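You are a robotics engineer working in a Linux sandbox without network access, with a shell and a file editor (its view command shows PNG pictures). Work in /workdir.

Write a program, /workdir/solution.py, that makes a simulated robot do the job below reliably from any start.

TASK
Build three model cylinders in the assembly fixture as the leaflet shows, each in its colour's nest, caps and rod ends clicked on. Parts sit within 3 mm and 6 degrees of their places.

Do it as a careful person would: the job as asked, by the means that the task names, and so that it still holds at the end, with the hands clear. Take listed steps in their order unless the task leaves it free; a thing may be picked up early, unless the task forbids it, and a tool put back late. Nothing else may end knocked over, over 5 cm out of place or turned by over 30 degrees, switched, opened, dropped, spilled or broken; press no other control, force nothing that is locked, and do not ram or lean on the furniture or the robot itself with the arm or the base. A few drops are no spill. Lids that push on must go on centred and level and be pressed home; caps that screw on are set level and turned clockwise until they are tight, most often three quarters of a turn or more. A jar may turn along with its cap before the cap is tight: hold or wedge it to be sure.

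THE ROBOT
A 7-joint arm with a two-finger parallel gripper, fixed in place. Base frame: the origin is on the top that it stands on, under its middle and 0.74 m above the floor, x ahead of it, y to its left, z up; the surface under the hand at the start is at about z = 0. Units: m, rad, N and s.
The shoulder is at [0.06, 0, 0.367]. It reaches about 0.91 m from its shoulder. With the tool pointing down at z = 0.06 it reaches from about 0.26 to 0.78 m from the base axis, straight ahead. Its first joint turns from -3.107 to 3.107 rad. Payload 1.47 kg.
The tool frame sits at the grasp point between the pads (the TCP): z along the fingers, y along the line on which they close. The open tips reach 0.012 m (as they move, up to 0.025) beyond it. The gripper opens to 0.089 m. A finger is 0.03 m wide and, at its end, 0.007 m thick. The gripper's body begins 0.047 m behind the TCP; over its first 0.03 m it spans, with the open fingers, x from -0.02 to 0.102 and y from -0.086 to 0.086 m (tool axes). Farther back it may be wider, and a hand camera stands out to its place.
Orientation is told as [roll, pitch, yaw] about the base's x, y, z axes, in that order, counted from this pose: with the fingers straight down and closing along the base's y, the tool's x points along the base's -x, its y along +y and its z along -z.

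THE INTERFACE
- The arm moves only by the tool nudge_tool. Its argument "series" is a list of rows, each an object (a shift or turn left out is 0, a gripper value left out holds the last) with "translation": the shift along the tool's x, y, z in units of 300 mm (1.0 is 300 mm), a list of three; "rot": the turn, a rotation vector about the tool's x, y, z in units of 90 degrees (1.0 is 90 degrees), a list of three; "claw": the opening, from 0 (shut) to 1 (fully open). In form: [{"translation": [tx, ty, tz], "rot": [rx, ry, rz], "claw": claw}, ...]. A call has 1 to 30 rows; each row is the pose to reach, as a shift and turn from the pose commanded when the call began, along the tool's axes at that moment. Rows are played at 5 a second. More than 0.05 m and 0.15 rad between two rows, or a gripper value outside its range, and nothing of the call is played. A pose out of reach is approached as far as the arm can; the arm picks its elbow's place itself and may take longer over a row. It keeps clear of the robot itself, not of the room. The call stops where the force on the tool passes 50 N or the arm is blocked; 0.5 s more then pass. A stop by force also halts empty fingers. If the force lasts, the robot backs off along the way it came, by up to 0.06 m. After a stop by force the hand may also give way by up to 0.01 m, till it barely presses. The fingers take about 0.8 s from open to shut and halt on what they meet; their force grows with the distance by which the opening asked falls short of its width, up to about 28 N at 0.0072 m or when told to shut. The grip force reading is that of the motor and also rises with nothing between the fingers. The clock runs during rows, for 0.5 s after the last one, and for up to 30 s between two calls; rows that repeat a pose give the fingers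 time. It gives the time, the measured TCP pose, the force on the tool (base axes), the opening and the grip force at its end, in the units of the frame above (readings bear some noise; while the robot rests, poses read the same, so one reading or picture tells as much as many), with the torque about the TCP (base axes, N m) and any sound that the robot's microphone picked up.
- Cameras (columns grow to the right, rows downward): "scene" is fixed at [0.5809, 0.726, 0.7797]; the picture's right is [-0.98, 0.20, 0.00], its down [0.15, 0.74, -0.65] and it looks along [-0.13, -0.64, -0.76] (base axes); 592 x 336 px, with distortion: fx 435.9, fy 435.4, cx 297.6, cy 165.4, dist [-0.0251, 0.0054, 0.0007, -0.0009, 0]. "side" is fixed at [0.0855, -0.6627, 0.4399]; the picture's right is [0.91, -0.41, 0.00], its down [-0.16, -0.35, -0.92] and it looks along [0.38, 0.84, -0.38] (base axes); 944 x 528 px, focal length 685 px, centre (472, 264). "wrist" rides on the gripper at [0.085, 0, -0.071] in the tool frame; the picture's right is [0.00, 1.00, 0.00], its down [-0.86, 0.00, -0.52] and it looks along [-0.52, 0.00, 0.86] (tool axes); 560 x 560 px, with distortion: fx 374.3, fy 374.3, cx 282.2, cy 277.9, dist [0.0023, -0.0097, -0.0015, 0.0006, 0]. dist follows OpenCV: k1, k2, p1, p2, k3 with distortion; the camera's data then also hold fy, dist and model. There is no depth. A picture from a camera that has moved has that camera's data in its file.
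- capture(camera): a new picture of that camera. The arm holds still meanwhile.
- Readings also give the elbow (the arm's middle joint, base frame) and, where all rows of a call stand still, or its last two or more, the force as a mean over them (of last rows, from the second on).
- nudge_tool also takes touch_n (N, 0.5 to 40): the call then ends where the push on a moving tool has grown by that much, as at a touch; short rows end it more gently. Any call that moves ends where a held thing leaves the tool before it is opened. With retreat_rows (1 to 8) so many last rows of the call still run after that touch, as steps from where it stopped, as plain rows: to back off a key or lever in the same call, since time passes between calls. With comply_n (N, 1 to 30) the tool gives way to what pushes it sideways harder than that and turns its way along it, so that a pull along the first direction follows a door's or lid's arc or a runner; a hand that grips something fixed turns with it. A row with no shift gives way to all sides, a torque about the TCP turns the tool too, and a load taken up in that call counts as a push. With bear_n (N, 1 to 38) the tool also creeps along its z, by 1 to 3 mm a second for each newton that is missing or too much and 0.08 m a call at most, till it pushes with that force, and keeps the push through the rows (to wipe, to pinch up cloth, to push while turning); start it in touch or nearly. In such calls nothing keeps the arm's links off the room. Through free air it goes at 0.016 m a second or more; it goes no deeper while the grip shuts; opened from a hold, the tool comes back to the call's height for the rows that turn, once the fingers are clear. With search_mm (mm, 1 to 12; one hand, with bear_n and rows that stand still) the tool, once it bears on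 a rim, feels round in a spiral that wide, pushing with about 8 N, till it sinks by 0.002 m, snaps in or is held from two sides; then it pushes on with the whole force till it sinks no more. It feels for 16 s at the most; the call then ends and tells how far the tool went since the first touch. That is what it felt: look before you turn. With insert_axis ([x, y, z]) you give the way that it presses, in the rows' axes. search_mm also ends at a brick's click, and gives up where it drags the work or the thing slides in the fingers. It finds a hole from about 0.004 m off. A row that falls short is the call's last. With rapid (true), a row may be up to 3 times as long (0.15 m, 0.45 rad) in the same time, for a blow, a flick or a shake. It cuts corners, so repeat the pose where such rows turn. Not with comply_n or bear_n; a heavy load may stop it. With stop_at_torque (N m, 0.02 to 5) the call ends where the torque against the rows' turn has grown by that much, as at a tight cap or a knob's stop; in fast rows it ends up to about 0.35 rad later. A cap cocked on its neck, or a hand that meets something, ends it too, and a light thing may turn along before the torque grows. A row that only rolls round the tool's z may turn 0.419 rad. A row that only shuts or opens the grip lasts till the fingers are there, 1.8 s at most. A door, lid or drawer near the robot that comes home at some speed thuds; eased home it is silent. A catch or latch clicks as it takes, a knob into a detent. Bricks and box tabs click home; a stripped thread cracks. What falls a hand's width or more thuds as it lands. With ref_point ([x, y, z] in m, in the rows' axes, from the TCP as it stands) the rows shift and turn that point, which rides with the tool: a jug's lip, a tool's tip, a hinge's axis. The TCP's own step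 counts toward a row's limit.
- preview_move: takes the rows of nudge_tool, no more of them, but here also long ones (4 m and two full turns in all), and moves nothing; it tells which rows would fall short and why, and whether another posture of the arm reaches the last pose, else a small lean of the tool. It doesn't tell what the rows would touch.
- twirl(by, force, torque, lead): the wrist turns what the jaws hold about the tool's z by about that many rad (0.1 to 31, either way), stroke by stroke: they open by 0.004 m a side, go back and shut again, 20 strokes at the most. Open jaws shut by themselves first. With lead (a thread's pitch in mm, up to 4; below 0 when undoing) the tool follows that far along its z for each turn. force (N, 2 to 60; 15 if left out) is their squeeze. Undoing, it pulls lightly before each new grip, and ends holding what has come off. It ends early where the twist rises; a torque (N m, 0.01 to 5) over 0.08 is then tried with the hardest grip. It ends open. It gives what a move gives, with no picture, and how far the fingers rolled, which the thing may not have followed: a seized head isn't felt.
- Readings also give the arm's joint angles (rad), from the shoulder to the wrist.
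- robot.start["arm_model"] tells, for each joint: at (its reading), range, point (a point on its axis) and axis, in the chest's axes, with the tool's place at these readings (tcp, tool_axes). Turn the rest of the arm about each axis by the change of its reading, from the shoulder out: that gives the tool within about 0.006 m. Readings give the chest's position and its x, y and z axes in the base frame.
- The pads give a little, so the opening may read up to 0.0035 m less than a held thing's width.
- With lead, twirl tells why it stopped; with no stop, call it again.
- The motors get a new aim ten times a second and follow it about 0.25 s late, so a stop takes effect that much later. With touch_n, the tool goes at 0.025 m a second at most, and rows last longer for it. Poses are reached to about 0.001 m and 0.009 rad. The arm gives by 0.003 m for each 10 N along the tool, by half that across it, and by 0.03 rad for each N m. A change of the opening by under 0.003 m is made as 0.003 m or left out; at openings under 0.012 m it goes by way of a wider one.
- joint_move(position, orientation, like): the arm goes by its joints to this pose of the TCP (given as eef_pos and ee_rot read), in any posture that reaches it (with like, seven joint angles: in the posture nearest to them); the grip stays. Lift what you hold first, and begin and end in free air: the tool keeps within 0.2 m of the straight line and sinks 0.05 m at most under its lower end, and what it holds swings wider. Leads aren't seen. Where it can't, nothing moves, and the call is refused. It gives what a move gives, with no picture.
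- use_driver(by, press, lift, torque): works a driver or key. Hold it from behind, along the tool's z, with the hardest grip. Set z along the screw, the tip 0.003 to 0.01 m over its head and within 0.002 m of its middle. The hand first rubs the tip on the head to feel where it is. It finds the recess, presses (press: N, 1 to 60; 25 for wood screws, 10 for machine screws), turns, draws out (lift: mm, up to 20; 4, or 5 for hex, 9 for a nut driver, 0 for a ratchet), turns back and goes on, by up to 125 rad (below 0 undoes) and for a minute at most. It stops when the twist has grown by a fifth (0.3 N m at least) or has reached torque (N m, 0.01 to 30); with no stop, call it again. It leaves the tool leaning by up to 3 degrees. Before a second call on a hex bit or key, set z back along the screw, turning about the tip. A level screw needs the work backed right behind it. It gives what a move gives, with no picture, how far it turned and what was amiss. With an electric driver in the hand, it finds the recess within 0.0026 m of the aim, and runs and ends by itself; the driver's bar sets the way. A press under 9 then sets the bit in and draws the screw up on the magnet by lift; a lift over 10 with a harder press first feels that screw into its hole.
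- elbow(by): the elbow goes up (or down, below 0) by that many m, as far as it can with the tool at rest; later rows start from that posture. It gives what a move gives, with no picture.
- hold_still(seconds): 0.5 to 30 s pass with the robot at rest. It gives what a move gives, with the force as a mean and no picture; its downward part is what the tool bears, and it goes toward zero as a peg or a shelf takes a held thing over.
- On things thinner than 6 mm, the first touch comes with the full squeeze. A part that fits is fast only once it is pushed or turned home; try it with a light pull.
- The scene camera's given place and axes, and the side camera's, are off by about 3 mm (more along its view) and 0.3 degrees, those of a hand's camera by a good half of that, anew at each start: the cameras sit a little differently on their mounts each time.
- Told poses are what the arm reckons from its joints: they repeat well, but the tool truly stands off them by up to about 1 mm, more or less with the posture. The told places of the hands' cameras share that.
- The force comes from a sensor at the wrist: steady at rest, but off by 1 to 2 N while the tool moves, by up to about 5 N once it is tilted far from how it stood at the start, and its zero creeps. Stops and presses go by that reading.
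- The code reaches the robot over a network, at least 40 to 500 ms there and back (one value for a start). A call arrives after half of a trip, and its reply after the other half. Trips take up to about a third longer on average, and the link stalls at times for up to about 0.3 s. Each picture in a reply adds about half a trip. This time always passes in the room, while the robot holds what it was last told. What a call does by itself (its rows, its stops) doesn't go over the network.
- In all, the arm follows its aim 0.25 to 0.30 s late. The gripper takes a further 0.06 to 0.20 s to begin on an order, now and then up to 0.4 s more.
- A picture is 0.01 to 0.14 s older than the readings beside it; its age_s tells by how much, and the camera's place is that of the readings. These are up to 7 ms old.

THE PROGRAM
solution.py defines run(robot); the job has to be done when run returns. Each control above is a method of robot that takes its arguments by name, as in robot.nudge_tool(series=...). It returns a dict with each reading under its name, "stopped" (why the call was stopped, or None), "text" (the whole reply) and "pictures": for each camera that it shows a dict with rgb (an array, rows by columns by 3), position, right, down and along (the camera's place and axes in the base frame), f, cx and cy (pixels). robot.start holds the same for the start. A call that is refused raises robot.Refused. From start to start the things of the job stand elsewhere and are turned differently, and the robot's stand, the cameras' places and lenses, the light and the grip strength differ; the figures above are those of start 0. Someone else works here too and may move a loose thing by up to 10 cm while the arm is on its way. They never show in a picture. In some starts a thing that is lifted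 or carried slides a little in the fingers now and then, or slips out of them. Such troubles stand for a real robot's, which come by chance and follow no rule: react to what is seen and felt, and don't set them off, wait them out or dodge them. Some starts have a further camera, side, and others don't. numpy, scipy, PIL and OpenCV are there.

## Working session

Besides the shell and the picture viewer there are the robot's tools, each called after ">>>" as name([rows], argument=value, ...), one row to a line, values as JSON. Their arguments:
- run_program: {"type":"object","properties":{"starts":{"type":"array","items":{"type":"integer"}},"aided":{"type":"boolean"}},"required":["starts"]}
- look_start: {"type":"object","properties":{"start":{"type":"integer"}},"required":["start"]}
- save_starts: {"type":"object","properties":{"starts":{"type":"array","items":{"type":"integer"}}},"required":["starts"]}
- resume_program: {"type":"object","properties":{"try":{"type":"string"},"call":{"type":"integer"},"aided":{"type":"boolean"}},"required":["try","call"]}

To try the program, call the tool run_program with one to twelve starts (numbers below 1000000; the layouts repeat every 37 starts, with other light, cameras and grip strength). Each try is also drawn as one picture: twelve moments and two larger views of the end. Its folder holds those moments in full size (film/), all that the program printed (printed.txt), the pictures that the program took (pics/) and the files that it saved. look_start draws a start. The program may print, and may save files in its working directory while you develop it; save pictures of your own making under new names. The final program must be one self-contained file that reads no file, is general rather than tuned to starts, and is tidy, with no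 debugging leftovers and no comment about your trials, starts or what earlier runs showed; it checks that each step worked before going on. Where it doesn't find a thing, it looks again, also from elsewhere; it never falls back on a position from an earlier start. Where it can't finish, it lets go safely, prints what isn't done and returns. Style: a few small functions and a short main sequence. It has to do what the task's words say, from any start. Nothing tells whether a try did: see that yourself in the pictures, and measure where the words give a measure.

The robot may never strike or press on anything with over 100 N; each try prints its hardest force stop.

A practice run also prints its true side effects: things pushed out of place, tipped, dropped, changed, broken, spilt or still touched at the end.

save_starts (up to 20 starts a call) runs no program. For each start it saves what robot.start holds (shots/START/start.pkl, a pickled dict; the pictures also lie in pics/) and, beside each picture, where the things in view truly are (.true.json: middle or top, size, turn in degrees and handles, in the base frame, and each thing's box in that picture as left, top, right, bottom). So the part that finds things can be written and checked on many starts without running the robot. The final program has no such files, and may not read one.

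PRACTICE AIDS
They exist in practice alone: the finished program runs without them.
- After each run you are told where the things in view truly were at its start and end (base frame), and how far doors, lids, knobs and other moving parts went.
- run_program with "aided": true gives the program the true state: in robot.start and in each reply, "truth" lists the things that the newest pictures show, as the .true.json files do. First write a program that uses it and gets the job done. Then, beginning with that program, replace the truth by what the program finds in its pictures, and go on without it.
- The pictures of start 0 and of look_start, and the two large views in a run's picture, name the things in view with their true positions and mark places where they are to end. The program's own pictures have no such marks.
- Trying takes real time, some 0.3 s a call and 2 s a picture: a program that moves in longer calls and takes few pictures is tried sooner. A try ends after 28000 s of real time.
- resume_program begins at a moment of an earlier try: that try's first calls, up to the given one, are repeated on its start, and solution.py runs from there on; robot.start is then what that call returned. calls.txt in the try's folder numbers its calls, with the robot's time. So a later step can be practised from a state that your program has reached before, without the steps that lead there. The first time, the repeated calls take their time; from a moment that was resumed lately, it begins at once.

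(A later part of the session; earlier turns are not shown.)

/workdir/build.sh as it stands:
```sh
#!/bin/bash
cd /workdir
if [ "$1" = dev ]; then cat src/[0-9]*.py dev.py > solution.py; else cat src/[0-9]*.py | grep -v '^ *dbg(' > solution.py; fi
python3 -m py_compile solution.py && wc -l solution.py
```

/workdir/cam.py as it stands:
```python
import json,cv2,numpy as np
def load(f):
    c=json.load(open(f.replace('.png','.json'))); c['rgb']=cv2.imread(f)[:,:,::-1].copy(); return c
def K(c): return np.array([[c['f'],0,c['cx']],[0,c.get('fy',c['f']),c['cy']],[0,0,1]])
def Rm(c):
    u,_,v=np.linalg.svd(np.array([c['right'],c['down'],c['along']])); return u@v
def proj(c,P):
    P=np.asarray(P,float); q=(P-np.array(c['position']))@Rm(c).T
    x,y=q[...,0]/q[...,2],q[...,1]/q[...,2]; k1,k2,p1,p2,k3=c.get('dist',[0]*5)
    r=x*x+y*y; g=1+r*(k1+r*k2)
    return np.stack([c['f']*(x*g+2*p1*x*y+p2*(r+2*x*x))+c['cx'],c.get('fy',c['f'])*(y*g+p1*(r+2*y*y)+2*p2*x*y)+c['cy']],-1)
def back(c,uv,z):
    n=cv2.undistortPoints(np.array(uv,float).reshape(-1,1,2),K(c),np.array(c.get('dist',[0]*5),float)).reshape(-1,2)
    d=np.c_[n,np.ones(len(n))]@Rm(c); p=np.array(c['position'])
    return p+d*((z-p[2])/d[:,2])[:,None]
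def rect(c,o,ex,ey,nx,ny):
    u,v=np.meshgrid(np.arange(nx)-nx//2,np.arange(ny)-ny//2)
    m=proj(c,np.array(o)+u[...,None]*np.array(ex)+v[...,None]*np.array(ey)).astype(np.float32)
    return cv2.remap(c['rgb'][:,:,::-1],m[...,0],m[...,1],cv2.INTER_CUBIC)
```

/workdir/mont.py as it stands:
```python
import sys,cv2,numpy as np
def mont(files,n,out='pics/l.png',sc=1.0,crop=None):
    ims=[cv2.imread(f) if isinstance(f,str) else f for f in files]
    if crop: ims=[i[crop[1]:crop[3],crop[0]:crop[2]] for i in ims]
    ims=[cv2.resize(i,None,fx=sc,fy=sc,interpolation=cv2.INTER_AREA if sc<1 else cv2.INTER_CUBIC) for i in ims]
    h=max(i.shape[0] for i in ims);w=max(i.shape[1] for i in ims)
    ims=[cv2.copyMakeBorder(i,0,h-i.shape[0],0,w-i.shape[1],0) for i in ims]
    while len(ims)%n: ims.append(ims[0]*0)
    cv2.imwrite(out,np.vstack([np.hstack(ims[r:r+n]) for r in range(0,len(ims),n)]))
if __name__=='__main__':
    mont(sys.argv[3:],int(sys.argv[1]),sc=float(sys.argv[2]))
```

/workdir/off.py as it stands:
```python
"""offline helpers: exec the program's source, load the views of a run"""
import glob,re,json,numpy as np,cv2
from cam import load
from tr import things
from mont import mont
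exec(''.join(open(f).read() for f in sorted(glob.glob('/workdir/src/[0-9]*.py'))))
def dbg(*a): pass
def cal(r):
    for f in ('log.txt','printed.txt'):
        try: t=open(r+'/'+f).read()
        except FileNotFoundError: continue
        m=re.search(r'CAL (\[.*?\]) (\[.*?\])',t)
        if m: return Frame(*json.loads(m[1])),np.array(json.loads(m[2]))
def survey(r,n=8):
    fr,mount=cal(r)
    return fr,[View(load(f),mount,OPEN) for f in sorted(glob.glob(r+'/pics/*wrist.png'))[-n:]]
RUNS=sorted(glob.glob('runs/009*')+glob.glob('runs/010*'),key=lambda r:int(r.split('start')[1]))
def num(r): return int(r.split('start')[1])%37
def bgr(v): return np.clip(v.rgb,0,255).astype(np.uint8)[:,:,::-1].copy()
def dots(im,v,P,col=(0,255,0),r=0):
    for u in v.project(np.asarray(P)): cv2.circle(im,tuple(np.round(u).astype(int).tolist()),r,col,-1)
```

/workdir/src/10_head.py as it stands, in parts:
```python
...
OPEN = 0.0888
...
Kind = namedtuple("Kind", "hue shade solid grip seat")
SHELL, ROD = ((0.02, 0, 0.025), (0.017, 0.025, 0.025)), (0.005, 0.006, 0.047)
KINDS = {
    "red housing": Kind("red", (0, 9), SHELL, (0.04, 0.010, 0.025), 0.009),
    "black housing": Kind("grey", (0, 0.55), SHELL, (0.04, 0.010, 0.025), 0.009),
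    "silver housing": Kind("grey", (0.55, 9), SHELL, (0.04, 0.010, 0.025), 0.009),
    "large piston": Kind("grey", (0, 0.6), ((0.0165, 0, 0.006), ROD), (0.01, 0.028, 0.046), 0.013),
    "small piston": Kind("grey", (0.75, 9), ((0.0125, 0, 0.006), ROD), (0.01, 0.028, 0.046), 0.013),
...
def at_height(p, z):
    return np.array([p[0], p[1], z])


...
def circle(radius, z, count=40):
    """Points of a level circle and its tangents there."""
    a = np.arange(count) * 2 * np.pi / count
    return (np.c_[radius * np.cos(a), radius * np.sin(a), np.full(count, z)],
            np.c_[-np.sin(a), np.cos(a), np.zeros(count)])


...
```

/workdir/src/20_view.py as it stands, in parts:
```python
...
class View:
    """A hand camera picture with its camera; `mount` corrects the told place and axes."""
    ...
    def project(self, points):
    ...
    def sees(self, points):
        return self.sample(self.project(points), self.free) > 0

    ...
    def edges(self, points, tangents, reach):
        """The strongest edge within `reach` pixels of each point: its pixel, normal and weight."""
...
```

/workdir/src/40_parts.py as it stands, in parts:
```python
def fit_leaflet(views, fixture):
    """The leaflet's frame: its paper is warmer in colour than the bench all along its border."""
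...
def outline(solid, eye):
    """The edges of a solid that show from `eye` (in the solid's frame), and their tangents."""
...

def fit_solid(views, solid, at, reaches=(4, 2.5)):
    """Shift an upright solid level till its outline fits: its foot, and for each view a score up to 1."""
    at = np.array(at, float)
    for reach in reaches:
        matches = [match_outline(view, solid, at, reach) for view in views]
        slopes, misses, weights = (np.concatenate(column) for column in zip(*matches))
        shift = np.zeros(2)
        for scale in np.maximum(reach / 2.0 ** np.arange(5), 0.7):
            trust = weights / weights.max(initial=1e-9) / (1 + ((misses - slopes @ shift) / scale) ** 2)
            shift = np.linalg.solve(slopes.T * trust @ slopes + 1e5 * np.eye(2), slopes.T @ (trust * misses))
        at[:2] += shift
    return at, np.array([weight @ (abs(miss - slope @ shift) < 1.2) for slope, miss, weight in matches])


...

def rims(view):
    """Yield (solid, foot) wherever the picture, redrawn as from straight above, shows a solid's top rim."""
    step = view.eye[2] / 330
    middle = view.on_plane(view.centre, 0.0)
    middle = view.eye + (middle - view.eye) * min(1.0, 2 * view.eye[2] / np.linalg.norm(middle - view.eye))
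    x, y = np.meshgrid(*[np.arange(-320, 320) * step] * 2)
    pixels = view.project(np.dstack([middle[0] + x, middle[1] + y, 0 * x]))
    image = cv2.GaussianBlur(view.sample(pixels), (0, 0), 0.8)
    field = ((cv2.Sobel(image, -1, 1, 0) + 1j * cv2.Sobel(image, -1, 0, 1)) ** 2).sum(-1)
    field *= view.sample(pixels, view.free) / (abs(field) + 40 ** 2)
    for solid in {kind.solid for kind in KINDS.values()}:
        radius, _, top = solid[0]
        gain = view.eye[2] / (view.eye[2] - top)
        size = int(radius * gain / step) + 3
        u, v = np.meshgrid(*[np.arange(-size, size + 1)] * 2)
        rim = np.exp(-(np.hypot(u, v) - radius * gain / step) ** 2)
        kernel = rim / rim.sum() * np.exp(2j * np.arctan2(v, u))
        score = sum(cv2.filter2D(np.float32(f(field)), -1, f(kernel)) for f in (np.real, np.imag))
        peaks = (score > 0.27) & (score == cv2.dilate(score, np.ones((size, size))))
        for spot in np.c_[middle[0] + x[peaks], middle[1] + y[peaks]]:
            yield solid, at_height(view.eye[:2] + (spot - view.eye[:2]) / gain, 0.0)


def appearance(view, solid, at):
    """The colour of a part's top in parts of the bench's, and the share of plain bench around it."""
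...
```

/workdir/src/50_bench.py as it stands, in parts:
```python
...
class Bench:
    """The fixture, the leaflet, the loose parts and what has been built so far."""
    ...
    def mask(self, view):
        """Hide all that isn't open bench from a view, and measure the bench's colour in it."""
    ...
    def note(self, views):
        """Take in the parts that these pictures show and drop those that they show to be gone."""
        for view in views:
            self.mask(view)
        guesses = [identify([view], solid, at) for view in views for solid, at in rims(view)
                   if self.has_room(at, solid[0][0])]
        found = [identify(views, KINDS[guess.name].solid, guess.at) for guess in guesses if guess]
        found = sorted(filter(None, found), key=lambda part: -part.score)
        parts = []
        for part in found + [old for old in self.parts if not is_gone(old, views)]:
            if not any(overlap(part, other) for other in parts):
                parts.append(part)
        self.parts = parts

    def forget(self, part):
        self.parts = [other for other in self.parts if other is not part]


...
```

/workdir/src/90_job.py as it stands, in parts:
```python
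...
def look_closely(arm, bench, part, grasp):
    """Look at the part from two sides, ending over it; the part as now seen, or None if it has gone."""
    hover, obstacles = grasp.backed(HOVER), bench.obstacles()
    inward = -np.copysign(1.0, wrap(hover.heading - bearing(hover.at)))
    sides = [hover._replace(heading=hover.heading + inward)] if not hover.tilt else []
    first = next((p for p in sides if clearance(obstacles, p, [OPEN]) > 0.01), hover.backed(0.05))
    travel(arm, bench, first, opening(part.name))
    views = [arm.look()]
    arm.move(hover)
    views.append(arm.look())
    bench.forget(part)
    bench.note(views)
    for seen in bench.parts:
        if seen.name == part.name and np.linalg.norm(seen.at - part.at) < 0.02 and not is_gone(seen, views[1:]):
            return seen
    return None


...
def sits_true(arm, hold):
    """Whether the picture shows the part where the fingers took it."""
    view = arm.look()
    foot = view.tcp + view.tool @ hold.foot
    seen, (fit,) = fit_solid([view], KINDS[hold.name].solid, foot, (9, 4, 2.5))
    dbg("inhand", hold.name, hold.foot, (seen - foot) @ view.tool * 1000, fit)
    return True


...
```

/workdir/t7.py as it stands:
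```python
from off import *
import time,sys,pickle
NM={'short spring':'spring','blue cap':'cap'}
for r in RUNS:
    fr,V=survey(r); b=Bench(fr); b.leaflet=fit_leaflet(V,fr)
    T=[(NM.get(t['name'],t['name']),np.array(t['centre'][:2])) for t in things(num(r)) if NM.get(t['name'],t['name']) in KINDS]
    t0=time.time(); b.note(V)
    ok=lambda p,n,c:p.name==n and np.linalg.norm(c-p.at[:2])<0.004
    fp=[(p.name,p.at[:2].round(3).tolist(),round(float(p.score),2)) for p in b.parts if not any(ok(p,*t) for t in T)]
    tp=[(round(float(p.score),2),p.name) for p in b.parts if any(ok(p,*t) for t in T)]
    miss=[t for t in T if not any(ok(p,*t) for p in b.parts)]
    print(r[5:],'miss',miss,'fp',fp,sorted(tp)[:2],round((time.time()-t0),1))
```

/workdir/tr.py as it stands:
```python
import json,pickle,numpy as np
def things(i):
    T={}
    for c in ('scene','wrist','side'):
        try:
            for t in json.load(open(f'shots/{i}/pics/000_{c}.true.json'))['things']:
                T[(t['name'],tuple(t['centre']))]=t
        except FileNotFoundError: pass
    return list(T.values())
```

```bash
cd /workdir && cat > lg.sh <<'E'
#!/bin/bash
# lg.sh run from to : compact log
awk -v a=${2:-0} -v b=${3:-99999} '/^[0-9]/{n=$1} n>=a&&n<=b' runs/$1/log.txt | sed -E 's/ q\[[^]]*\] e\[[^]]*\]//; s/, /,/g; s/ g[0-9.]+ / /' | cut -c1-${W:-230}
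E
chmod +x lg.sh; ./lg.sh 013_start0 30 105
```

```text
30 capture #14 look<look_from<survey {'camera': 'wrist'} taken
## plan red housing [0.704,0.233,0.0] 0.7792 (array([0.704 ,0.233 ,0.0339]),np.float64(0.05),0) 0.005
31 t57.2 nudge move<travel<look_closely  p[0.7037,0.2331,0.1073] r[0.002,-0.002,2.534] F[-0.2,-0.2,-0.4] w0.052 
32 capture #15 look<look_closely<pick {'camera': 'wrist'} taken
33 t60.3 nudge move<look_closely<pick  p[0.7039,0.2334,0.1082] r[0.003,0.0,-2.747] F[-0.1,-0.2,0.0] w0.052 
34 capture #16 look<look_closely<pick {'camera': 'wrist'} taken
## plan red housing [0.7038,0.2333,0.0] 0.6562 (array([0.7038,0.2333,0.0339]),np.float64(0.05),0) 0.005
35 t65.6 nudge move<pick<fetch {'touch_n': 6} p[0.7036,0.2332,0.0338] r[0.003,0.0,-2.749] F[-0.2,-0.1,-0.1] w0.052 
36 t67.0 nudge grip<pick<fetch  p[0.7036,0.2332,0.0339] r[0.003,0.0,-2.749] F[-0.2,-0.1,-0.1] w0.0397 
37 t68.7 nudge move<pick<fetch  p[0.7036,0.2334,0.1084] r[0.0,-0.001,-2.749] F[-0.2,-0.2,-0.5] w0.0397 
38 t72.1 nudge move<travel<insert  p[0.4935,0.1771,0.1137] r[0.002,-0.002,2.363] F[-0.2,0.0,-0.4] w0.0397 
39 capture #17 look<sits_true<insert {'camera': 'wrist'} taken
## inhand red housing [0.0001,-0.0,0.0339] [0.504,0.0236,-0.0022] 0.4327999949455261
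40 t73.9 nudge move<insert<build_in  p[0.4927,0.1774,0.0554] r[0.0,0.0,2.354] F[-0.2,-0.1,-0.3] w0.0397 
41 t75.9 nudge move<insert<build_in {'touch_n': 5} p[0.4926,0.1777,0.043] r[0.0,0.0,2.354] F[-0.1,-0.1,0.1] w0.0397 
## lowered red housing 0.0001 [-0.4845,-0.0834]
42 t77.2 nudge grip<let_go<insert  p[0.4929,0.1779,0.0421] r[0.0,0.0,2.354] F[0.0,-0.1,-0.1] w0.0515 
43 t78.9 nudge move<let_go<insert  p[0.4928,0.1773,0.1143] r[0.0,0.0,2.354] F[-0.2,-0.2,-0.4] w0.0515 
44 capture #18 look<insert<build_in {'camera': 'wrist'} taken
## seated red housing [-0.0651,0.7468,-8.9982] 0.8075 False
## plan black housing [0.5276,0.2884,0.0] 0.5499 (array([0.5276,0.2884,0.0339]),np.float64(-0.03),0) 0.005
45 t84.5 nudge move<travel<look_closely  p[0.5273,0.2885,0.109] r[0.004,0.0,-1.617] F[-0.1,0.0,-0.3] w0.0515 
46 capture #19 look<look_closely<pick {'camera': 'wrist'} taken
47 t87.5 nudge move<look_closely<pick  p[0.5279,0.2887,0.1095] r[-0.007,-0.002,-2.611] F[0.0,0.0,-0.4] w0.0515 
48 capture #20 look<look_closely<pick {'camera': 'wrist'} taken
## plan black housing [0.5278,0.2891,0.0] 0.5422 (array([0.5278,0.2891,0.0339]),np.float64(-0.03),0) 0.005
49 t93.1 nudge move<pick<fetch {'touch_n': 6} p[0.5279,0.2888,0.0342] r[0.005,0.0,-2.618] F[-0.1,-0.2,-0.3] w0.0515 
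50 t95.0 nudge grip<pick<fetch  p[0.5277,0.2888,0.0342] r[0.005,0.0,-2.618] F[-0.1,-0.1,-0.3] w0.04 
51 t96.8 nudge move<pick<fetch  p[0.5275,0.2887,0.1089] r[-0.002,0.003,-2.618] F[-0.1,0.0,-0.5] w0.04 
52 t100.3 nudge move<travel<insert  p[0.4397,0.1242,0.1138] r[-0.002,-0.002,2.36] F[-0.1,0.0,-0.4] w0.04 
53 capture #21 look<sits_true<insert {'camera': 'wrist'} taken
## inhand black housing [0.0,-0.0,0.034] [0.1373,0.0208,-0.0006] 0.3765000104904175
54 t102.1 nudge move<insert<build_in  p[0.4402,0.125,0.0556] r[0.0,-0.002,2.352] F[-0.2,0.0,-0.3] w0.0397 
55 t104.1 nudge move<insert<build_in {'touch_n': 5} p[0.4403,0.1248,0.0432] r[0.0,-0.002,2.352] F[0.0,0.0,-0.1] w0.0397 
## lowered black housing 0.0002 [0.18,0.1181]
56 t105.4 nudge grip<let_go<insert  p[0.4406,0.1247,0.0421] r[0.0,-0.002,2.352] F[-0.1,-0.1,-0.2] w0.0515 
57 t107.2 nudge move<let_go<insert  p[0.4406,0.1247,0.1144] r[0.0,-0.002,2.352] F[-0.1,0.0,-0.2] w0.0515 
58 capture #22 look<insert<build_in {'camera': 'wrist'} taken
## seated black housing [-0.0934,0.1796,-8.9992] 0.6349 False
## plan silver housing [0.5702,0.0888,0.0] 0.7327 (array([0.5702,0.0888,0.0339]),np.float64(-0.04),0) 0.005
59 t112.1 nudge move<travel<look_closely  p[0.5704,0.0894,0.1087] r[0.003,-0.005,-2.003] F[0.1,0.0,-0.2] w0.0515 
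60 capture #23 look<look_closely<pick {'camera': 'wrist'} taken
61 t115.1 nudge move<look_closely<pick  p[0.5706,0.0889,0.1095] r[-0.002,0.002,-3.009] F[0.0,0.0,-0.3] w0.0515 
62 capture #24 look<look_closely<pick {'camera': 'wrist'} taken
## plan silver housing [0.57,0.0892,0.0] 0.5701 (array([0.57  ,0.0892,0.0339]),np.float64(-0.04),0) 0.005
63 t120.6 nudge move<pick<fetch {'touch_n': 6} p[0.5699,0.0891,0.0343] r[-0.002,0.002,-3.009] F[0.1,-0.1,-0.2] w0.0515 
64 t122.6 nudge grip<pick<fetch  p[0.5698,0.0892,0.0344] r[-0.002,0.002,-3.009] F[0.0,-0.1,-0.1] w0.04 
65 t124.3 nudge move<pick<fetch  p[0.57,0.0895,0.1097] r[-0.002,0.002,-3.009] F[-0.1,-0.3,-0.5] w0.04 
66 t127.3 nudge move<travel<insert  p[0.3865,0.0718,0.1138] r[0.001,0.0,2.358] F[0.0,-0.3,-0.6] w0.04 
67 capture #25 look<sits_true<insert {'camera': 'wrist'} taken
## inhand silver housing [0.0,-0.0,0.0341] [0.4696,-0.049,-0.0012] 0.5109000205993652
68 t129.2 nudge move<insert<build_in  p[0.3866,0.0722,0.0551] r[0.001,0.0,2.358] F[0.2,-0.3,-0.5] w0.04 
69 t131.2 nudge move<insert<build_in {'touch_n': 5} p[0.387,0.0716,0.0434] r[0.001,0.0,2.358] F[0.1,0.0,-0.5] w0.04 ['stopped in row 6: the force on the tool changed by as much as was asked; the commanded pose now lies on the ro']
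## lowered silver housing 0.0003 [-0.1253,-0.0106]
70 t132.6 nudge grip<let_go<insert  p[0.3869,0.0716,0.0433] r[0.001,0.0,2.358] F[0.0,-0.1,-0.4] w0.052 
71 t134.6 nudge move<let_go<insert  p[0.3871,0.0709,0.1143] r[0.003,0.0,2.358] F[0.2,0.0,-0.5] w0.052 
72 capture #26 look<insert<build_in {'camera': 'wrist'} taken
## seated silver housing [0.1873,0.5117,-8.9983] 0.7195 False
## plan large piston [0.3576,0.4034,0.0] 0.6493 (array([0.3576,0.4034,0.0529]),np.float64(-0.02),0) 0.005
73 t140.6 nudge move<travel<look_closely  p[0.3578,0.4033,0.1279] r[0.0,-0.003,-1.222] F[-0.1,-0.1,-0.3] w0.0221 
74 capture #27 look<look_closely<pick {'camera': 'wrist'} taken
75 t143.8 nudge move<look_closely<pick  p[0.3575,0.404,0.1274] r[-0.004,-0.004,-2.224] F[0.3,-0.1,-0.1] w0.0221 
76 capture #28 look<look_closely<pick {'camera': 'wrist'} taken
## plan large piston [0.3577,0.4042,0.0] 0.527 (array([0.3577,0.4042,0.0529]),np.float64(-0.02),0) 0.005
77 t149.3 nudge move<pick<fetch {'touch_n': 6} p[0.3578,0.4043,0.0531] r[-0.004,-0.002,-2.224] F[0.0,0.0,0.0] w0.0221 
78 t150.7 nudge grip<pick<fetch  p[0.3576,0.4043,0.0531] r[0.006,0.002,-2.224] F[0.0,-0.1,-0.3] w0.0099 
79 t152.4 nudge move<pick<fetch  p[0.3572,0.4038,0.1279] r[0.006,0.0,-2.224] F[0.1,-0.4,-0.4] w0.0099 
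80 t156.7 nudge move<travel<insert  p[0.4926,0.1778,0.1327] r[-0.002,-0.003,2.356] F[0.2,-0.1,-0.3] w0.0099 
81 capture #29 look<sits_true<insert {'camera': 'wrist'} taken
## inhand large piston [-0.0,0.0,0.053] [-1.1308,-0.0482,0.0062] 0.3813000023365021
82 t158.5 nudge move<insert<build_in  p[0.4934,0.1779,0.0918] r[-0.002,-0.003,2.358] F[0.1,0.0,-0.2] w0.0099 
83 t161.3 nudge move<insert<build_in {'touch_n': 5} p[0.4934,0.1779,0.066] r[-0.002,-0.002,2.358] F[0.2,-0.2,0.3] w0.0099 ['stopped in row 10: the force on the tool changed by as much as was asked; the commanded pose now lies on t
## lowered large piston 0.0 [0.2413,0.1908]
84 t162.7 nudge grip<let_go<insert  p[0.4933,0.1779,0.066] r[-0.002,-0.002,2.358] F[0.2,0.0,-0.2] w0.0216 
85 t164.3 nudge move<let_go<insert  p[0.4933,0.1778,0.1148] r[-0.002,-0.002,2.358] F[0.3,-0.2,-0.4] w0.0216 
86 capture #30 look<insert<build_in {'camera': 'wrist'} taken
## seated large piston [-0.1169,-0.3407,-12.9993] 0.4068 False
## plan small piston [0.4103,0.2023,0.0] 0.3723 (array([0.4103,0.2023,0.0529]),np.float64(0.0),0) 0.005
87 t166.6 nudge move<travel<look_closely  p[0.4103,0.2022,0.1277] r[-0.002,0.0,2.667] F[0.1,-0.3,-0.3] w0.0216 
88 capture #31 look<look_closely<pick {'camera': 'wrist'} taken
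89 t169.5 nudge move<look_closely<pick  p[0.4106,0.2025,0.1281] r[0.0,0.002,-2.621] F[0.1,0.0,-0.5] w0.0216 
90 capture #32 look<look_closely<pick {'camera': 'wrist'} taken
91 t172.8 nudge move<look_from<find_part  p[0.361,0.24,0.2232] r[-0.004,0.075,-2.469] F[0.1,-0.2,-0.5] w0.0888 
92 capture #33 look<look_from<find_part {'camera': 'wrist'} taken
93 t174.8 nudge move<look_from<find_part  p[0.4186,0.1413,0.2229] r[0.003,0.077,-2.768] F[0.2,-0.1,-0.5] w0.0888 
94 capture #34 look<look_from<find_part {'camera': 'wrist'} taken
## plan small piston [0.4092,0.2012,0.0] 0.384 (array([0.4092,0.2012,0.0529]),np.float64(0.0),0) 0.005
95 t179.2 nudge move<travel<look_closely  p[0.4088,0.2016,0.1274] r[0.002,0.0,2.67] F[0.2,-0.3,-0.4] w0.0221 
96 capture #35 look<look_closely<pick {'camera': 'wrist'} taken
97 t182.1 nudge move<look_closely<pick  p[0.4089,0.2009,0.1284] r[0.002,0.0,-2.616] F[0.1,-0.2,-0.3] w0.0221 
98 capture #36 look<look_closely<pick {'camera': 'wrist'} taken
99 t185.3 nudge move<look_from<find_part  p[0.3611,0.2386,0.2225] r[-0.002,0.07,-2.473] F[0.1,-0.2,-0.1] w0.0888 
100 capture #37 look<look_from<find_part {'camera': 'wrist'} taken
101 t187.4 nudge move<look_from<find_part  p[0.418,0.1403,0.2226] r[-0.001,0.071,-2.768] F[0.1,-0.1,-0.4] w0.0888 
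102 capture #38 look<look_from<find_part {'camera': 'wrist'} taken
## plan small piston [0.409,0.2013,0.0] 0.3889 (array([0.409 ,0.2013,0.0529]),np.float64(0.0),0) 0.005
103 t192.3 nudge move<travel<look_closely  p[0.409,0.2014,0.128] r[-0.003,0.0,2.665] F[0.2,-0.2,-0.3] w0.0216 
104 capture #39 look<look_closely<pick {'camera': 'wrist'} taken
105 t195.4 nudge move<look_closely<pick  p[0.4094,0.2014,0.1279] r[0.003,0.002,-2.618] F[0.1,0.0,-0.4] w0.0216 
```

```bash
cd /workdir && cat >> off.py <<'E'
def calls(r):
    """{call number: (who, view)} for captures of a dev run, with the gripper width then"""
    fr,mount=cal(r); w=OPEN; out={}
    for l in open(r+'/log.txt'):
        m=re.search(r' w([0-9.]+) g',l)
        if m: w=float(m[1])
        m=re.match(r'(\d+) capture #\d+ (\S+)',l)
        if m: out[int(m[1])]=(m[2],w)
    return out
def view(r,n):
    return View(load(f'{r}/pics/{n:03d}_wrist.png'),cal(r)[1],calls(r)[n][1])
def zoom(v,at,solid=None,half=0.04,size=360,txt='',mask=True):
    c=np.array(at)+[0,0,solid[-1][2]/2 if solid else 0]; u=v.project(c); h=half*374/np.linalg.norm(v.eye-c); k=size/2/h
    im=bgr(v)
    if mask: im[v.free==0]=im[v.free==0]//2+np.array([0,0,50],np.uint8)
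    im=cv2.warpAffine(im,np.array([[1/k,0,u[0]-h],[0,1/k,u[1]-h]]),(size,size),flags=cv2.INTER_CUBIC|cv2.WARP_INVERSE_MAP)
    if solid:
        P,T=outline(solid,v.eye-at); P=P+at; f,n,w=v.edges(P,T,2.5); px=v.project(P); ms=abs(((f-px)*n).sum(1))
        for p,m_,w_ in zip((px-u+h)*k,ms,w): cv2.circle(im,tuple(np.round(p).astype(int).tolist()),1,(0,255,0) if m_<1.2 and w_>0.5 else (0,255,255) if m_<1.2 and w_>0.1 else (0,0,255),-1)
    cv2.putText(im,txt,(2,14),0,0.5,(255,255,0)); return im
E
cat > t10.py <<'E'
from off import *
r='runs/013_start0'; fr,_=cal(r); b=Bench(fr); b.leaflet=fit_leaflet([view(r,n) for n in list(calls(r))[6:14]],fr)
ims=[]
for ns,name,at in (((88,90),'small piston',[.4103,.2023,0]),((74,76),'large piston',[.3577,.4042,0]),((46,48),'black housing',[.5278,.2891,0]),((60,62),'silver housing',[.57,.0892,0]),((32,34),'red housing',[.7038,.2333,0])):
    V=[view(r,n) for n in ns]; [b.mask(v) for v in V]; S=KINDS[name].solid
    at,f=fit_solid(V,S,at)
    for v,ff in zip(V,f):
        c,pl=appearance(v,S,at); ims.append(zoom(v,at,S,txt='%.2f %.2f g%.2f'%(ff,pl,c[1]),size=450,half=0.032))
    print(name,at,[[ (s[0][0],a.round(4)) for s,a in rims(v) if np.linalg.norm(a-at)<0.004] for v in V])
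mont(ims,4)
E
python3 t10.py
```

```text
Traceback (most recent call last):
  File "/workdir/t10.py", line 2, in <module>
    r='runs/013_start0'; fr,_=cal(r); b=Bench(fr); b.leaflet=fit_leaflet([view(r,n) for n in list(calls(r))[6:14]],fr)
                                                                          ~~~~^^^^^
  File "/workdir/off.py", line 32, in view
    return View(load(f'{r}/pics/{n:03d}_wrist.png'),cal(r)[1],calls(r)[n][1])
                ~~~~^^^^^^^^^^^^^^^^^^^^^^^^^^^^^^^
  File "/workdir/cam.py", line 3, in load
    c=json.load(open(f.replace('.png','.json'))); c['rgb']=cv2.imread(f)[:,:,::-1].copy(); return c
                ~~~~^^^^^^^^^^^^^^^^^^^^^^^^^^^
FileNotFoundError: [Errno 2] No such file or directory: 'runs/013_start0/pics/016_wrist.json'
```

View /workdir/pics/l.png

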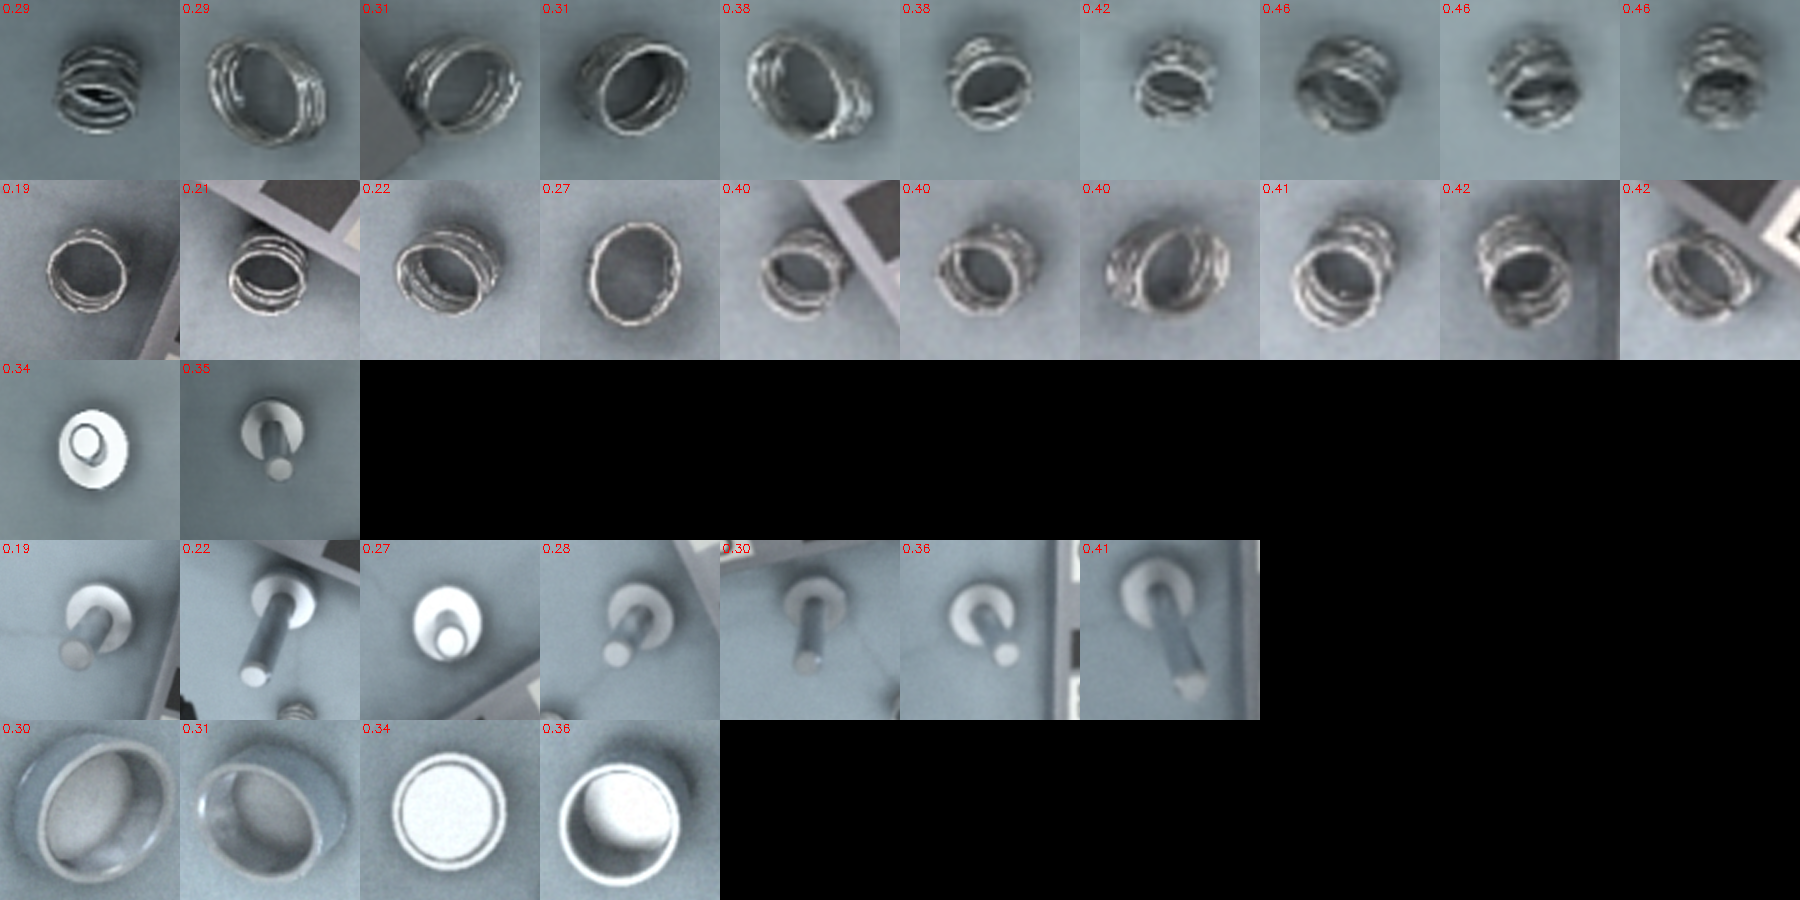

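```bash
cd /workdir && ls runs/013_start0/pics/*wrist.png | xargs -n1 basename | tr '\n' ' ' | cut -c1-400; head -12 runs/013_start0/calls.txt | cut -c1-150; sed -i 's|    return View(load(f.{r}/pics/{n:03d}_wrist.png.),cal(r)\[1\],calls(r)\[n\]\[1\])|    C=calls(r); F=sorted(glob.glob(r+"/pics/*wrist.png"),key=lambda f:int(f.split("/")[-1].split("_")[0]))[1:]\n    return View(load(F[list(C).index(n)]),cal(r)[1],C[n][1])|' off.py; python3 t10.py
```

```text
000_wrist.png 005_wrist.png 008_wrist.png 010_wrist.png 013_wrist.png 015_wrist.png 018_wrist.png 020_wrist.png 023_wrist.png 025_wrist.png 027_wrist.png 030_wrist.png 032_wrist.png 035_wrist.png 038_wrist.png 041_wrist.png 043_wrist.png 050_wrist.png 056_wrist.png 059_wrist.png 061_wrist.png 068_wrist.png 074_wrist.png 076_wrist.png 079_wrist.png 085_wrist.png 091_wrist.png 094_wrist.png 096_wris
1 3.1 s nudge_tool
2 6.7 s joint_move
3 8.0 s nudge_tool
4 8.2 s capture
5 11.8 s nudge_tool
6 12.0 s capture
7 15.7 s nudge_tool
8 15.8 s capture
9 19.5 s nudge_tool
10 19.7 s capture
11 22.1 s nudge_tool
12 22.3 s capture
small piston [0.40897631 0.20171528 0.        ] [[(0.0125, array([0.4098, 0.2011, 0.    ]))], [(0.0125, array([0.41  , 0.2015, 0.    ])), (0.008, array([0.4091, 0.2055, 0.    ])), (0.0165, array([0.4094, 0.2004, 0.    ]))]]
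large piston [0.35767159 0.40424807 0.        ] [[(0.02, array([0.3561, 0.4077, 0.    ])), (0.0165, array([0.357 , 0.4051, 0.    ]))], [(0.02, array([0.3599, 0.4068, 0.    ])), (0.0165, array([0.3586, 0.4047, 0.    ]))]]
black housing [0.52787459 0.28910757 0.        ] [[(0.02, array([0.5276, 0.2888, 0.    ]))], [(0.02, array([0.5275, 0.2886, 0.    ]))]]
silver housing [0.57001542 0.08920792 0.        ] [[(0.0125, array([0.5701, 0.0889, 0.    ])), (0.02, array([0.5698, 0.0894, 0.    ])), (0.0165, array([0.568 , 0.0858, 0.    ]))], [(0.0125, array([0.5697, 0.0897, 0.    ])), (0.02, array([0.5702, 0.0886, 0.    ])), (0.0165, array([0.5665, 0.0881, 0.    ]))]]
red housing [0.70380519 0.23333792 0.        ] [[(0.0125, array([0.7043, 0.2347, 0.    ])), (0.02, array([0.7038, 0.2333, 0.    ]))], [(0.02, array([0.7043, 0.2331, 0.    ]))]]
```

View /workdir/pics/l.png

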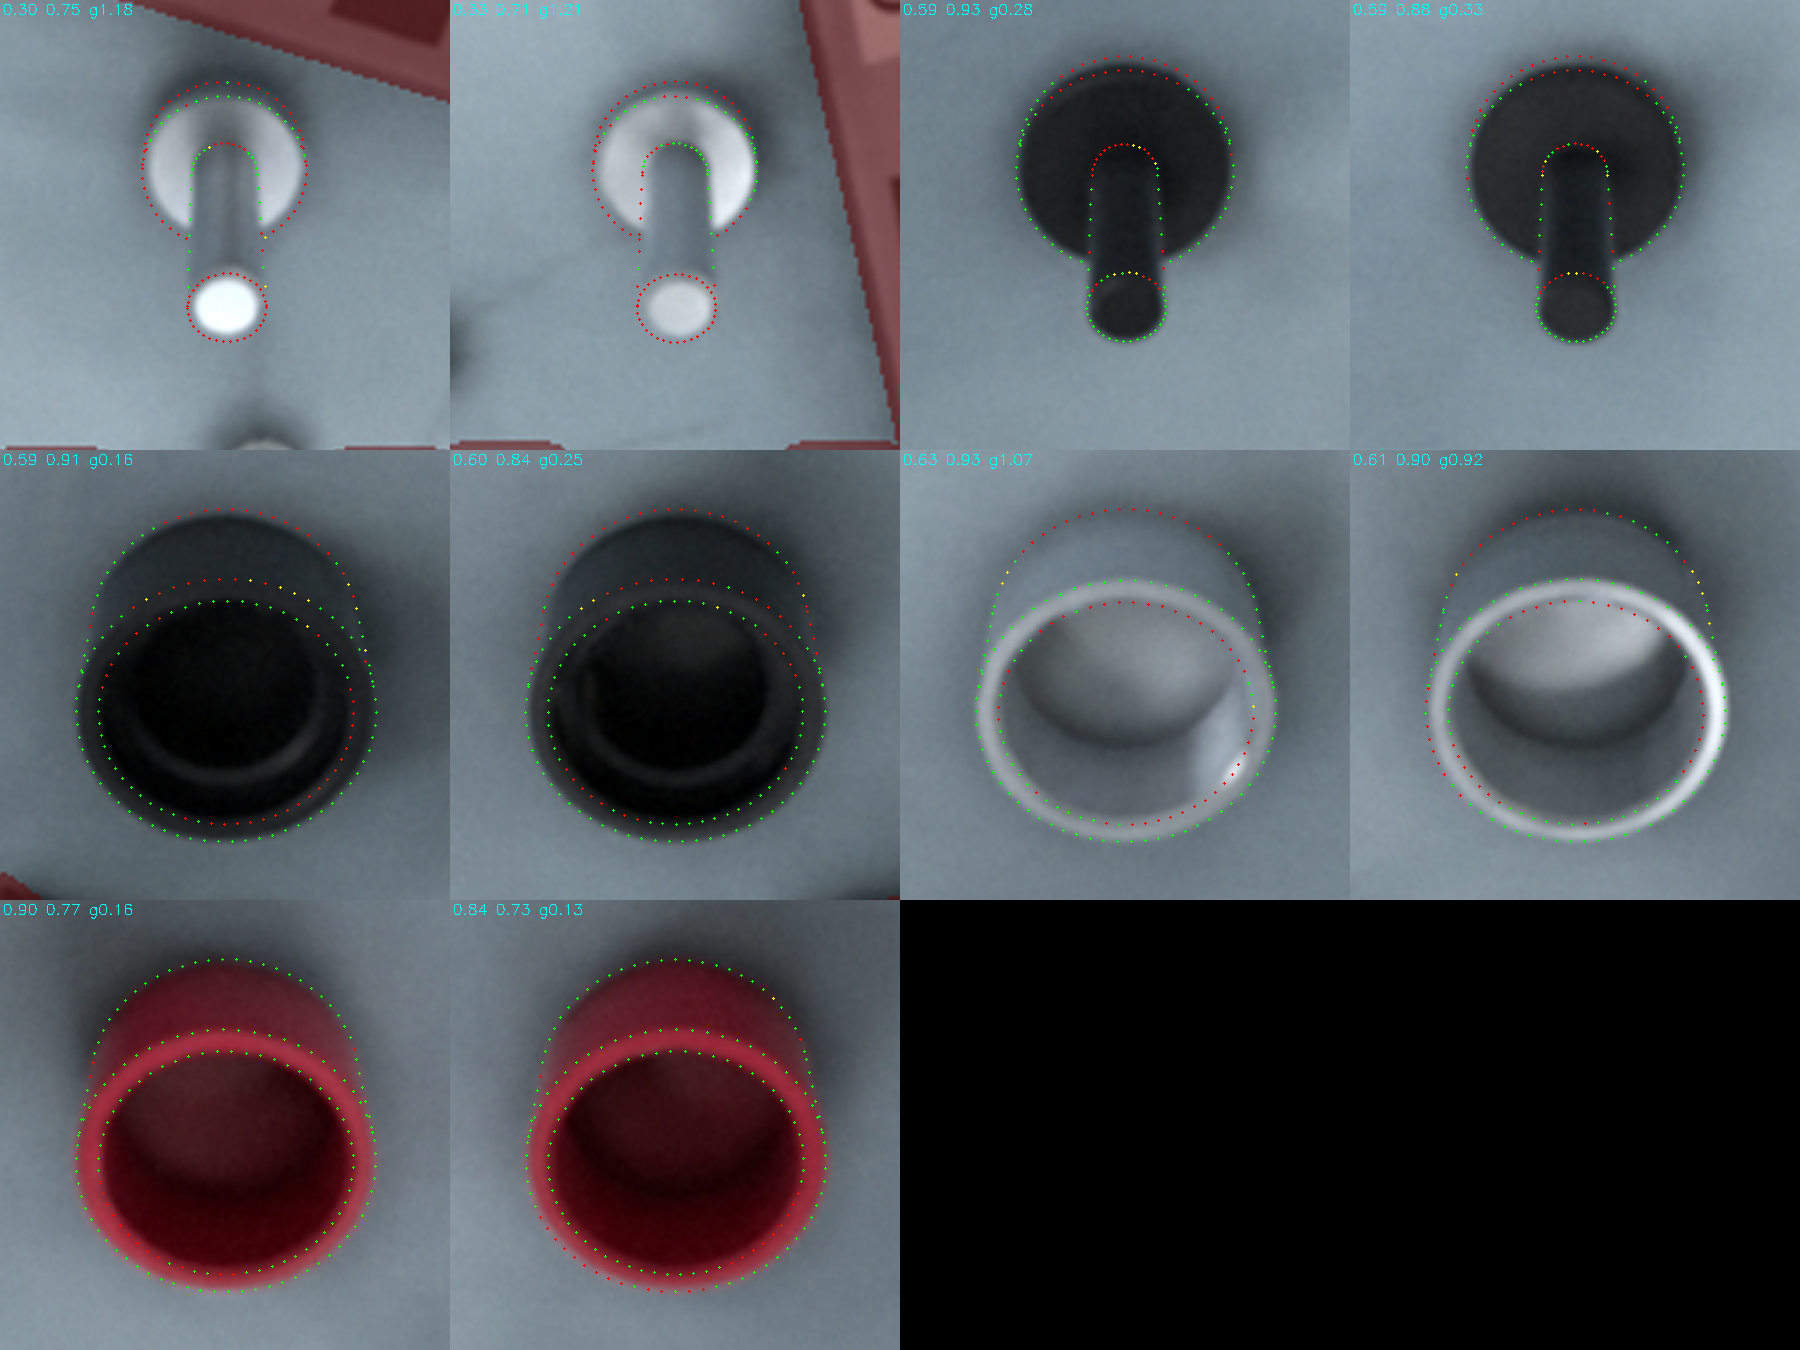

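```bash
cd /workdir && python3 - <<'E'
s=open('src/10_head.py').read()
old=s[s.index("SHELL, ROD ="):s.index("Part = ")]
new='''SHELL = ((0.0198, 0.002, 0.025), (0.0172, 0.025, 0.025))
LARGE_PISTON = ((0.0164, 0.003, 0.0055), (0.005, 0.006, 0.047))
SMALL_PISTON = ((0.0119, 0.005, 0.006), (0.0045, 0.006, 0.048))
KINDS = {
    "red housing": Kind("red", (0, 9), SHELL, (0.04, 0.010, 0.025), 0.009),
    "black housing": Kind("grey", (0, 0.55), SHELL, (0.04, 0.010, 0.025), 0.009),
    "silver housing": Kind("grey", (0.55, 9), SHELL, (0.04, 0.010, 0.025), 0.009),
    "large piston": Kind("grey", (0, 0.6), LARGE_PISTON, (0.01, 0.028, 0.046), 0.013),
    "small piston": Kind("grey", (0.75, 9), SMALL_PISTON, (0.01, 0.028, 0.046), 0.013),
    "spring": Kind("grey", (0.4, 0.92), ((0.008, 0, 0.011),), (0.016, 0.002, 0.011), 0.019),
    "cap": Kind("blue", (0, 9), ((0.02, 0.004, 0.011), (0.006, 0.011, 0.011)), (0.04, 0.005, 0.011), 0.031),
    "rod end": Kind("yellow", (0, 9), ((0.009, 0, 0.015),), (0.018, 0.003, 0.015), 0.0525),
}
'''
s=s.replace(old,new); open('src/10_head.py','w').write(s)
s=open('src/40_parts.py').read()
old=s[s.index("def fit_solid"):s.index("def rims")]
new='''def fit_solid(views, solid, at, reaches=(3, 2)):
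    """Shift an upright solid level till its outline fits: its foot, and for each view a score up to 1."""
    at = np.array(at, float)
    for reach in reaches:
        matches = [match_outline(view, solid, at, reach) for view in views]
        slopes, misses, weights = (np.concatenate(column) for column in zip(*matches))
        shift = np.zeros(2)
        for scale in np.maximum(reach / 2.0 ** np.arange(5), 0.8):
            trust = weights / weights.max(initial=1e-9) / (1 + ((misses - slopes @ shift) / scale) ** 2)
            shift = np.linalg.solve(slopes.T * trust @ slopes + 1e5 * np.eye(2), slopes.T @ (trust * misses))
        at[:2] += shift
    return at, np.array([weight @ (abs(miss - slope @ shift) < 1) for slope, miss, weight in matches])


def match_outline(view, solid, at, reach):
    """For each point of the outline: how it moves per level shift, how far its edge is, and a weight.
    These distances and `reach` count in tolerances: 1.2 pixels, or 0.8 mm if that is more."""
    points, tangents = outline(solid, view.eye - at)
    points, tolerance = points + at, max(1.2, 0.0008 * view.focal[0] / np.linalg.norm(view.eye - at))
    found, normal, weight = view.edges(points, tangents, reach * tolerance)
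    pixels, normal = view.project(points), normal / tolerance
    slopes = [((view.project(points + 1e-4 * e) - pixels) * normal).sum(1) / 1e-4 for e in np.eye(3)[:2]]
    shown = max(view.sees(points).sum(), 0.7 * len(points))
    return np.transpose(slopes), ((found - pixels) * normal).sum(1), weight / shown


'''
s=s.replace(old,new); open('src/40_parts.py','w').write(s)
s=open('src/50_bench.py').read()
s=s.replace("for guess in guesses if guess]","for guess in guesses + self.parts if guess]")
open('src/50_bench.py','w').write(s)
s=open('src/90_job.py').read()
s=s.replace("    bench.forget(part)\n    bench.note(views)\n","    bench.parts = [p._replace(score=0.0) if p is part else p for p in bench.parts]\n    bench.note(views)\n")
s=s.replace("if seen.name == part.name and np","if seen.name == part.name and seen.score and np").replace("(9, 4, 2.5))","(4, 3, 2))")
open('src/90_job.py','w').write(s)
E
python3 t10.py | cut -c1-60; python3 t7.py
```

```text
small piston [0.40969562 0.20161397 0.        ] [[(0.0119, a
large piston [0.35766376 0.40427483 0.        ] [[(0.0164, a
black housing [0.5278315  0.28909129 0.        ] [[(0.0198, 
silver housing [0.57016935 0.089151   0.        ] [[(0.0198,
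red housing [0.70400907 0.23328879 0.        ] [[(0.0119, ar
010_start0 miss [] fp [('spring', [0.067, -0.212], 0.25)] [(0.48, 'spring'), (0.62, 'spring')] 6.1
010_start2 miss [] fp [] [(0.55, 'silver housing'), (0.62, 'small piston')] 6.6
009_start3 miss [] fp [('spring', [0.95, 0.195], 0.26)] [(0.53, 'silver housing'), (0.56, 'spring')] 6.2
010_start4 miss [('spring', array([0.389, 0.447]))] fp [('spring', [0.393, 0.442], 0.48)] [(0.57, 'spring'), (0.58, 'spring')] 5.4
010_start7 miss [] fp [('large piston', [0.096, -0.252], 0.27)] [(0.47, 'spring'), (0.55, 'silver housing')] 6.1
009_start8 miss [] fp [] [(0.56, 'spring'), (0.58, 'silver housing')] 6.5
010_start10 miss [] fp [('spring', [0.14, -0.212], 0.26)] [(0.59, 'spring'), (0.61, 'small piston')] 5.8
009_start11 miss [] fp [('spring', [-0.051, -0.196], 0.32)] [(0.56, 'spring'), (0.58, 'spring')] 6.0
010_start12 miss [] fp [('spring', [0.034, -0.318], 0.3)] [(0.51, 'spring'), (0.56, 'spring')] 5.5
010_start17 miss [('spring', array([0.4  , 0.281]))] fp [('spring', [0.405, 0.279], 0.42), ('spring', [0.035, -0.176], 0.26)] [(0.55, 'silver housing'), (0.57, 'spring')] 5.2
010_start18 miss [('spring', array([ 0.656, -0.375]))] fp [('small piston', [0.652, -0.375], 0.37)] [(0.33, 'rod end'), (0.54, 'spring')] 5.5
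010_start19 miss [] fp [('spring', [0.07, -0.283], 0.29)] [(0.46, 'spring'), (0.51, 'spring')] 5.7
```

```bash
cd /workdir && python3 - <<'E'
s=open('src/40_parts.py').read()
s=s.replace('''            yield solid, at_height(view.eye[:2] + (spot - view.eye[:2]) / gain, 0.0)
''','''            for z in (0.0, top / 2, top) if solid == COIL else (top,):
                yield solid, at_height(spot + (view.eye[:2] - spot) * z / view.eye[2], 0.0)
''').replace("shows a solid's top rim.","shows a solid's top rim\n    or any turn of a spring.")
open('src/40_parts.py','w').write(s)
s=open('src/10_head.py').read()
s=s.replace("((0.008, 0, 0.011),)","COIL").replace("KINDS = {","COIL = ((0.008, 0.0005, 0.0105), (0.0067, 0.0105, 0.0105))\nKINDS = {")
open('src/10_head.py','w').write(s)
E
python3 t7.py; sed -i 's/^COIL = .*/COIL = ((0.008, 0.0005, 0.0105),)/' src/10_head.py; python3 t7.py
```

```text
010_start0 miss [] fp [('spring', [0.066, -0.213], 0.3)] [(0.51, 'spring'), (0.65, 'black housing')] 7.0
010_start2 miss [] fp [] [(0.55, 'silver housing'), (0.62, 'small piston')] 7.9
009_start3 miss [] fp [] [(0.53, 'silver housing'), (0.58, 'spring')] 7.3
010_start4 miss [('spring', array([0.389, 0.447]))] fp [('spring', [0.392, 0.443], 0.55)] [(0.62, 'spring'), (0.62, 'spring')] 7.0
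010_start7 miss [] fp [('large piston', [0.096, -0.252], 0.27)] [(0.53, 'spring'), (0.55, 'silver housing')] 7.2
009_start8 miss [] fp [] [(0.58, 'silver housing'), (0.61, 'large piston')] 8.2
010_start10 miss [] fp [('spring', [0.137, -0.21], 0.27)] [(0.6, 'spring'), (0.61, 'small piston')] 6.0
009_start11 miss [] fp [('spring', [-0.051, -0.195], 0.26)] [(0.56, 'spring'), (0.56, 'spring')] 6.0
010_start12 miss [] fp [('spring', [0.033, -0.318], 0.31)] [(0.42, 'spring'), (0.58, 'spring')] 4.5
010_start17 miss [] fp [('spring', [0.043, -0.183], 0.26)] [(0.55, 'silver housing'), (0.59, 'spring')] 5.7
010_start18 miss [] fp [] [(0.33, 'rod end'), (0.43, 'spring')] 6.1
010_start19 miss [] fp [('spring', [0.07, -0.282], 0.29)] [(0.55, 'large piston'), (0.56, 'black housing')] 7.1
010_start0 miss [] fp [('spring', [0.067, -0.212], 0.26)] [(0.49, 'spring'), (0.62, 'spring')] 6.0
010_start2 miss [] fp [] [(0.55, 'silver housing'), (0.61, 'spring')] 7.6
009_start3 miss [] fp [('spring', [0.95, 0.195], 0.26)] [(0.53, 'silver housing'), (0.59, 'small piston')] 6.2
010_start4 miss [('spring', array([0.389, 0.447]))] fp [('spring', [0.392, 0.443], 0.57)] [(0.57, 'spring'), (0.59, 'spring')] 4.8
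010_start7 miss [] fp [('large piston', [0.096, -0.252], 0.27)] [(0.46, 'spring'), (0.55, 'silver housing')] 6.3
009_start8 miss [] fp [] [(0.58, 'silver housing'), (0.61, 'large piston')] 7.2
010_start10 miss [] fp [('spring', [0.136, -0.211], 0.26)] [(0.61, 'small piston'), (0.62, 'spring')] 6.5
009_start11 miss [] fp [('spring', [-0.052, -0.196], 0.29)] [(0.53, 'spring'), (0.62, 'black housing')] 6.6
010_start12 miss [] fp [('spring', [0.033, -0.318], 0.28)] [(0.65, 'small piston'), (0.66, 'spring')] 6.2
010_start17 miss [] fp [('spring', [0.035, -0.176], 0.26)] [(0.55, 'silver housing'), (0.56, 'spring')] 7.0
010_start18 miss [] fp [] [(0.33, 'rod end'), (0.45, 'spring')] 6.8
010_start19 miss [] fp [('spring', [0.07, -0.283], 0.29)] [(0.55, 'large piston'), (0.56, 'black housing')] 6.9
```

```bash
cd /workdir
./build.sh dev
```

```text
913 solution.py
```

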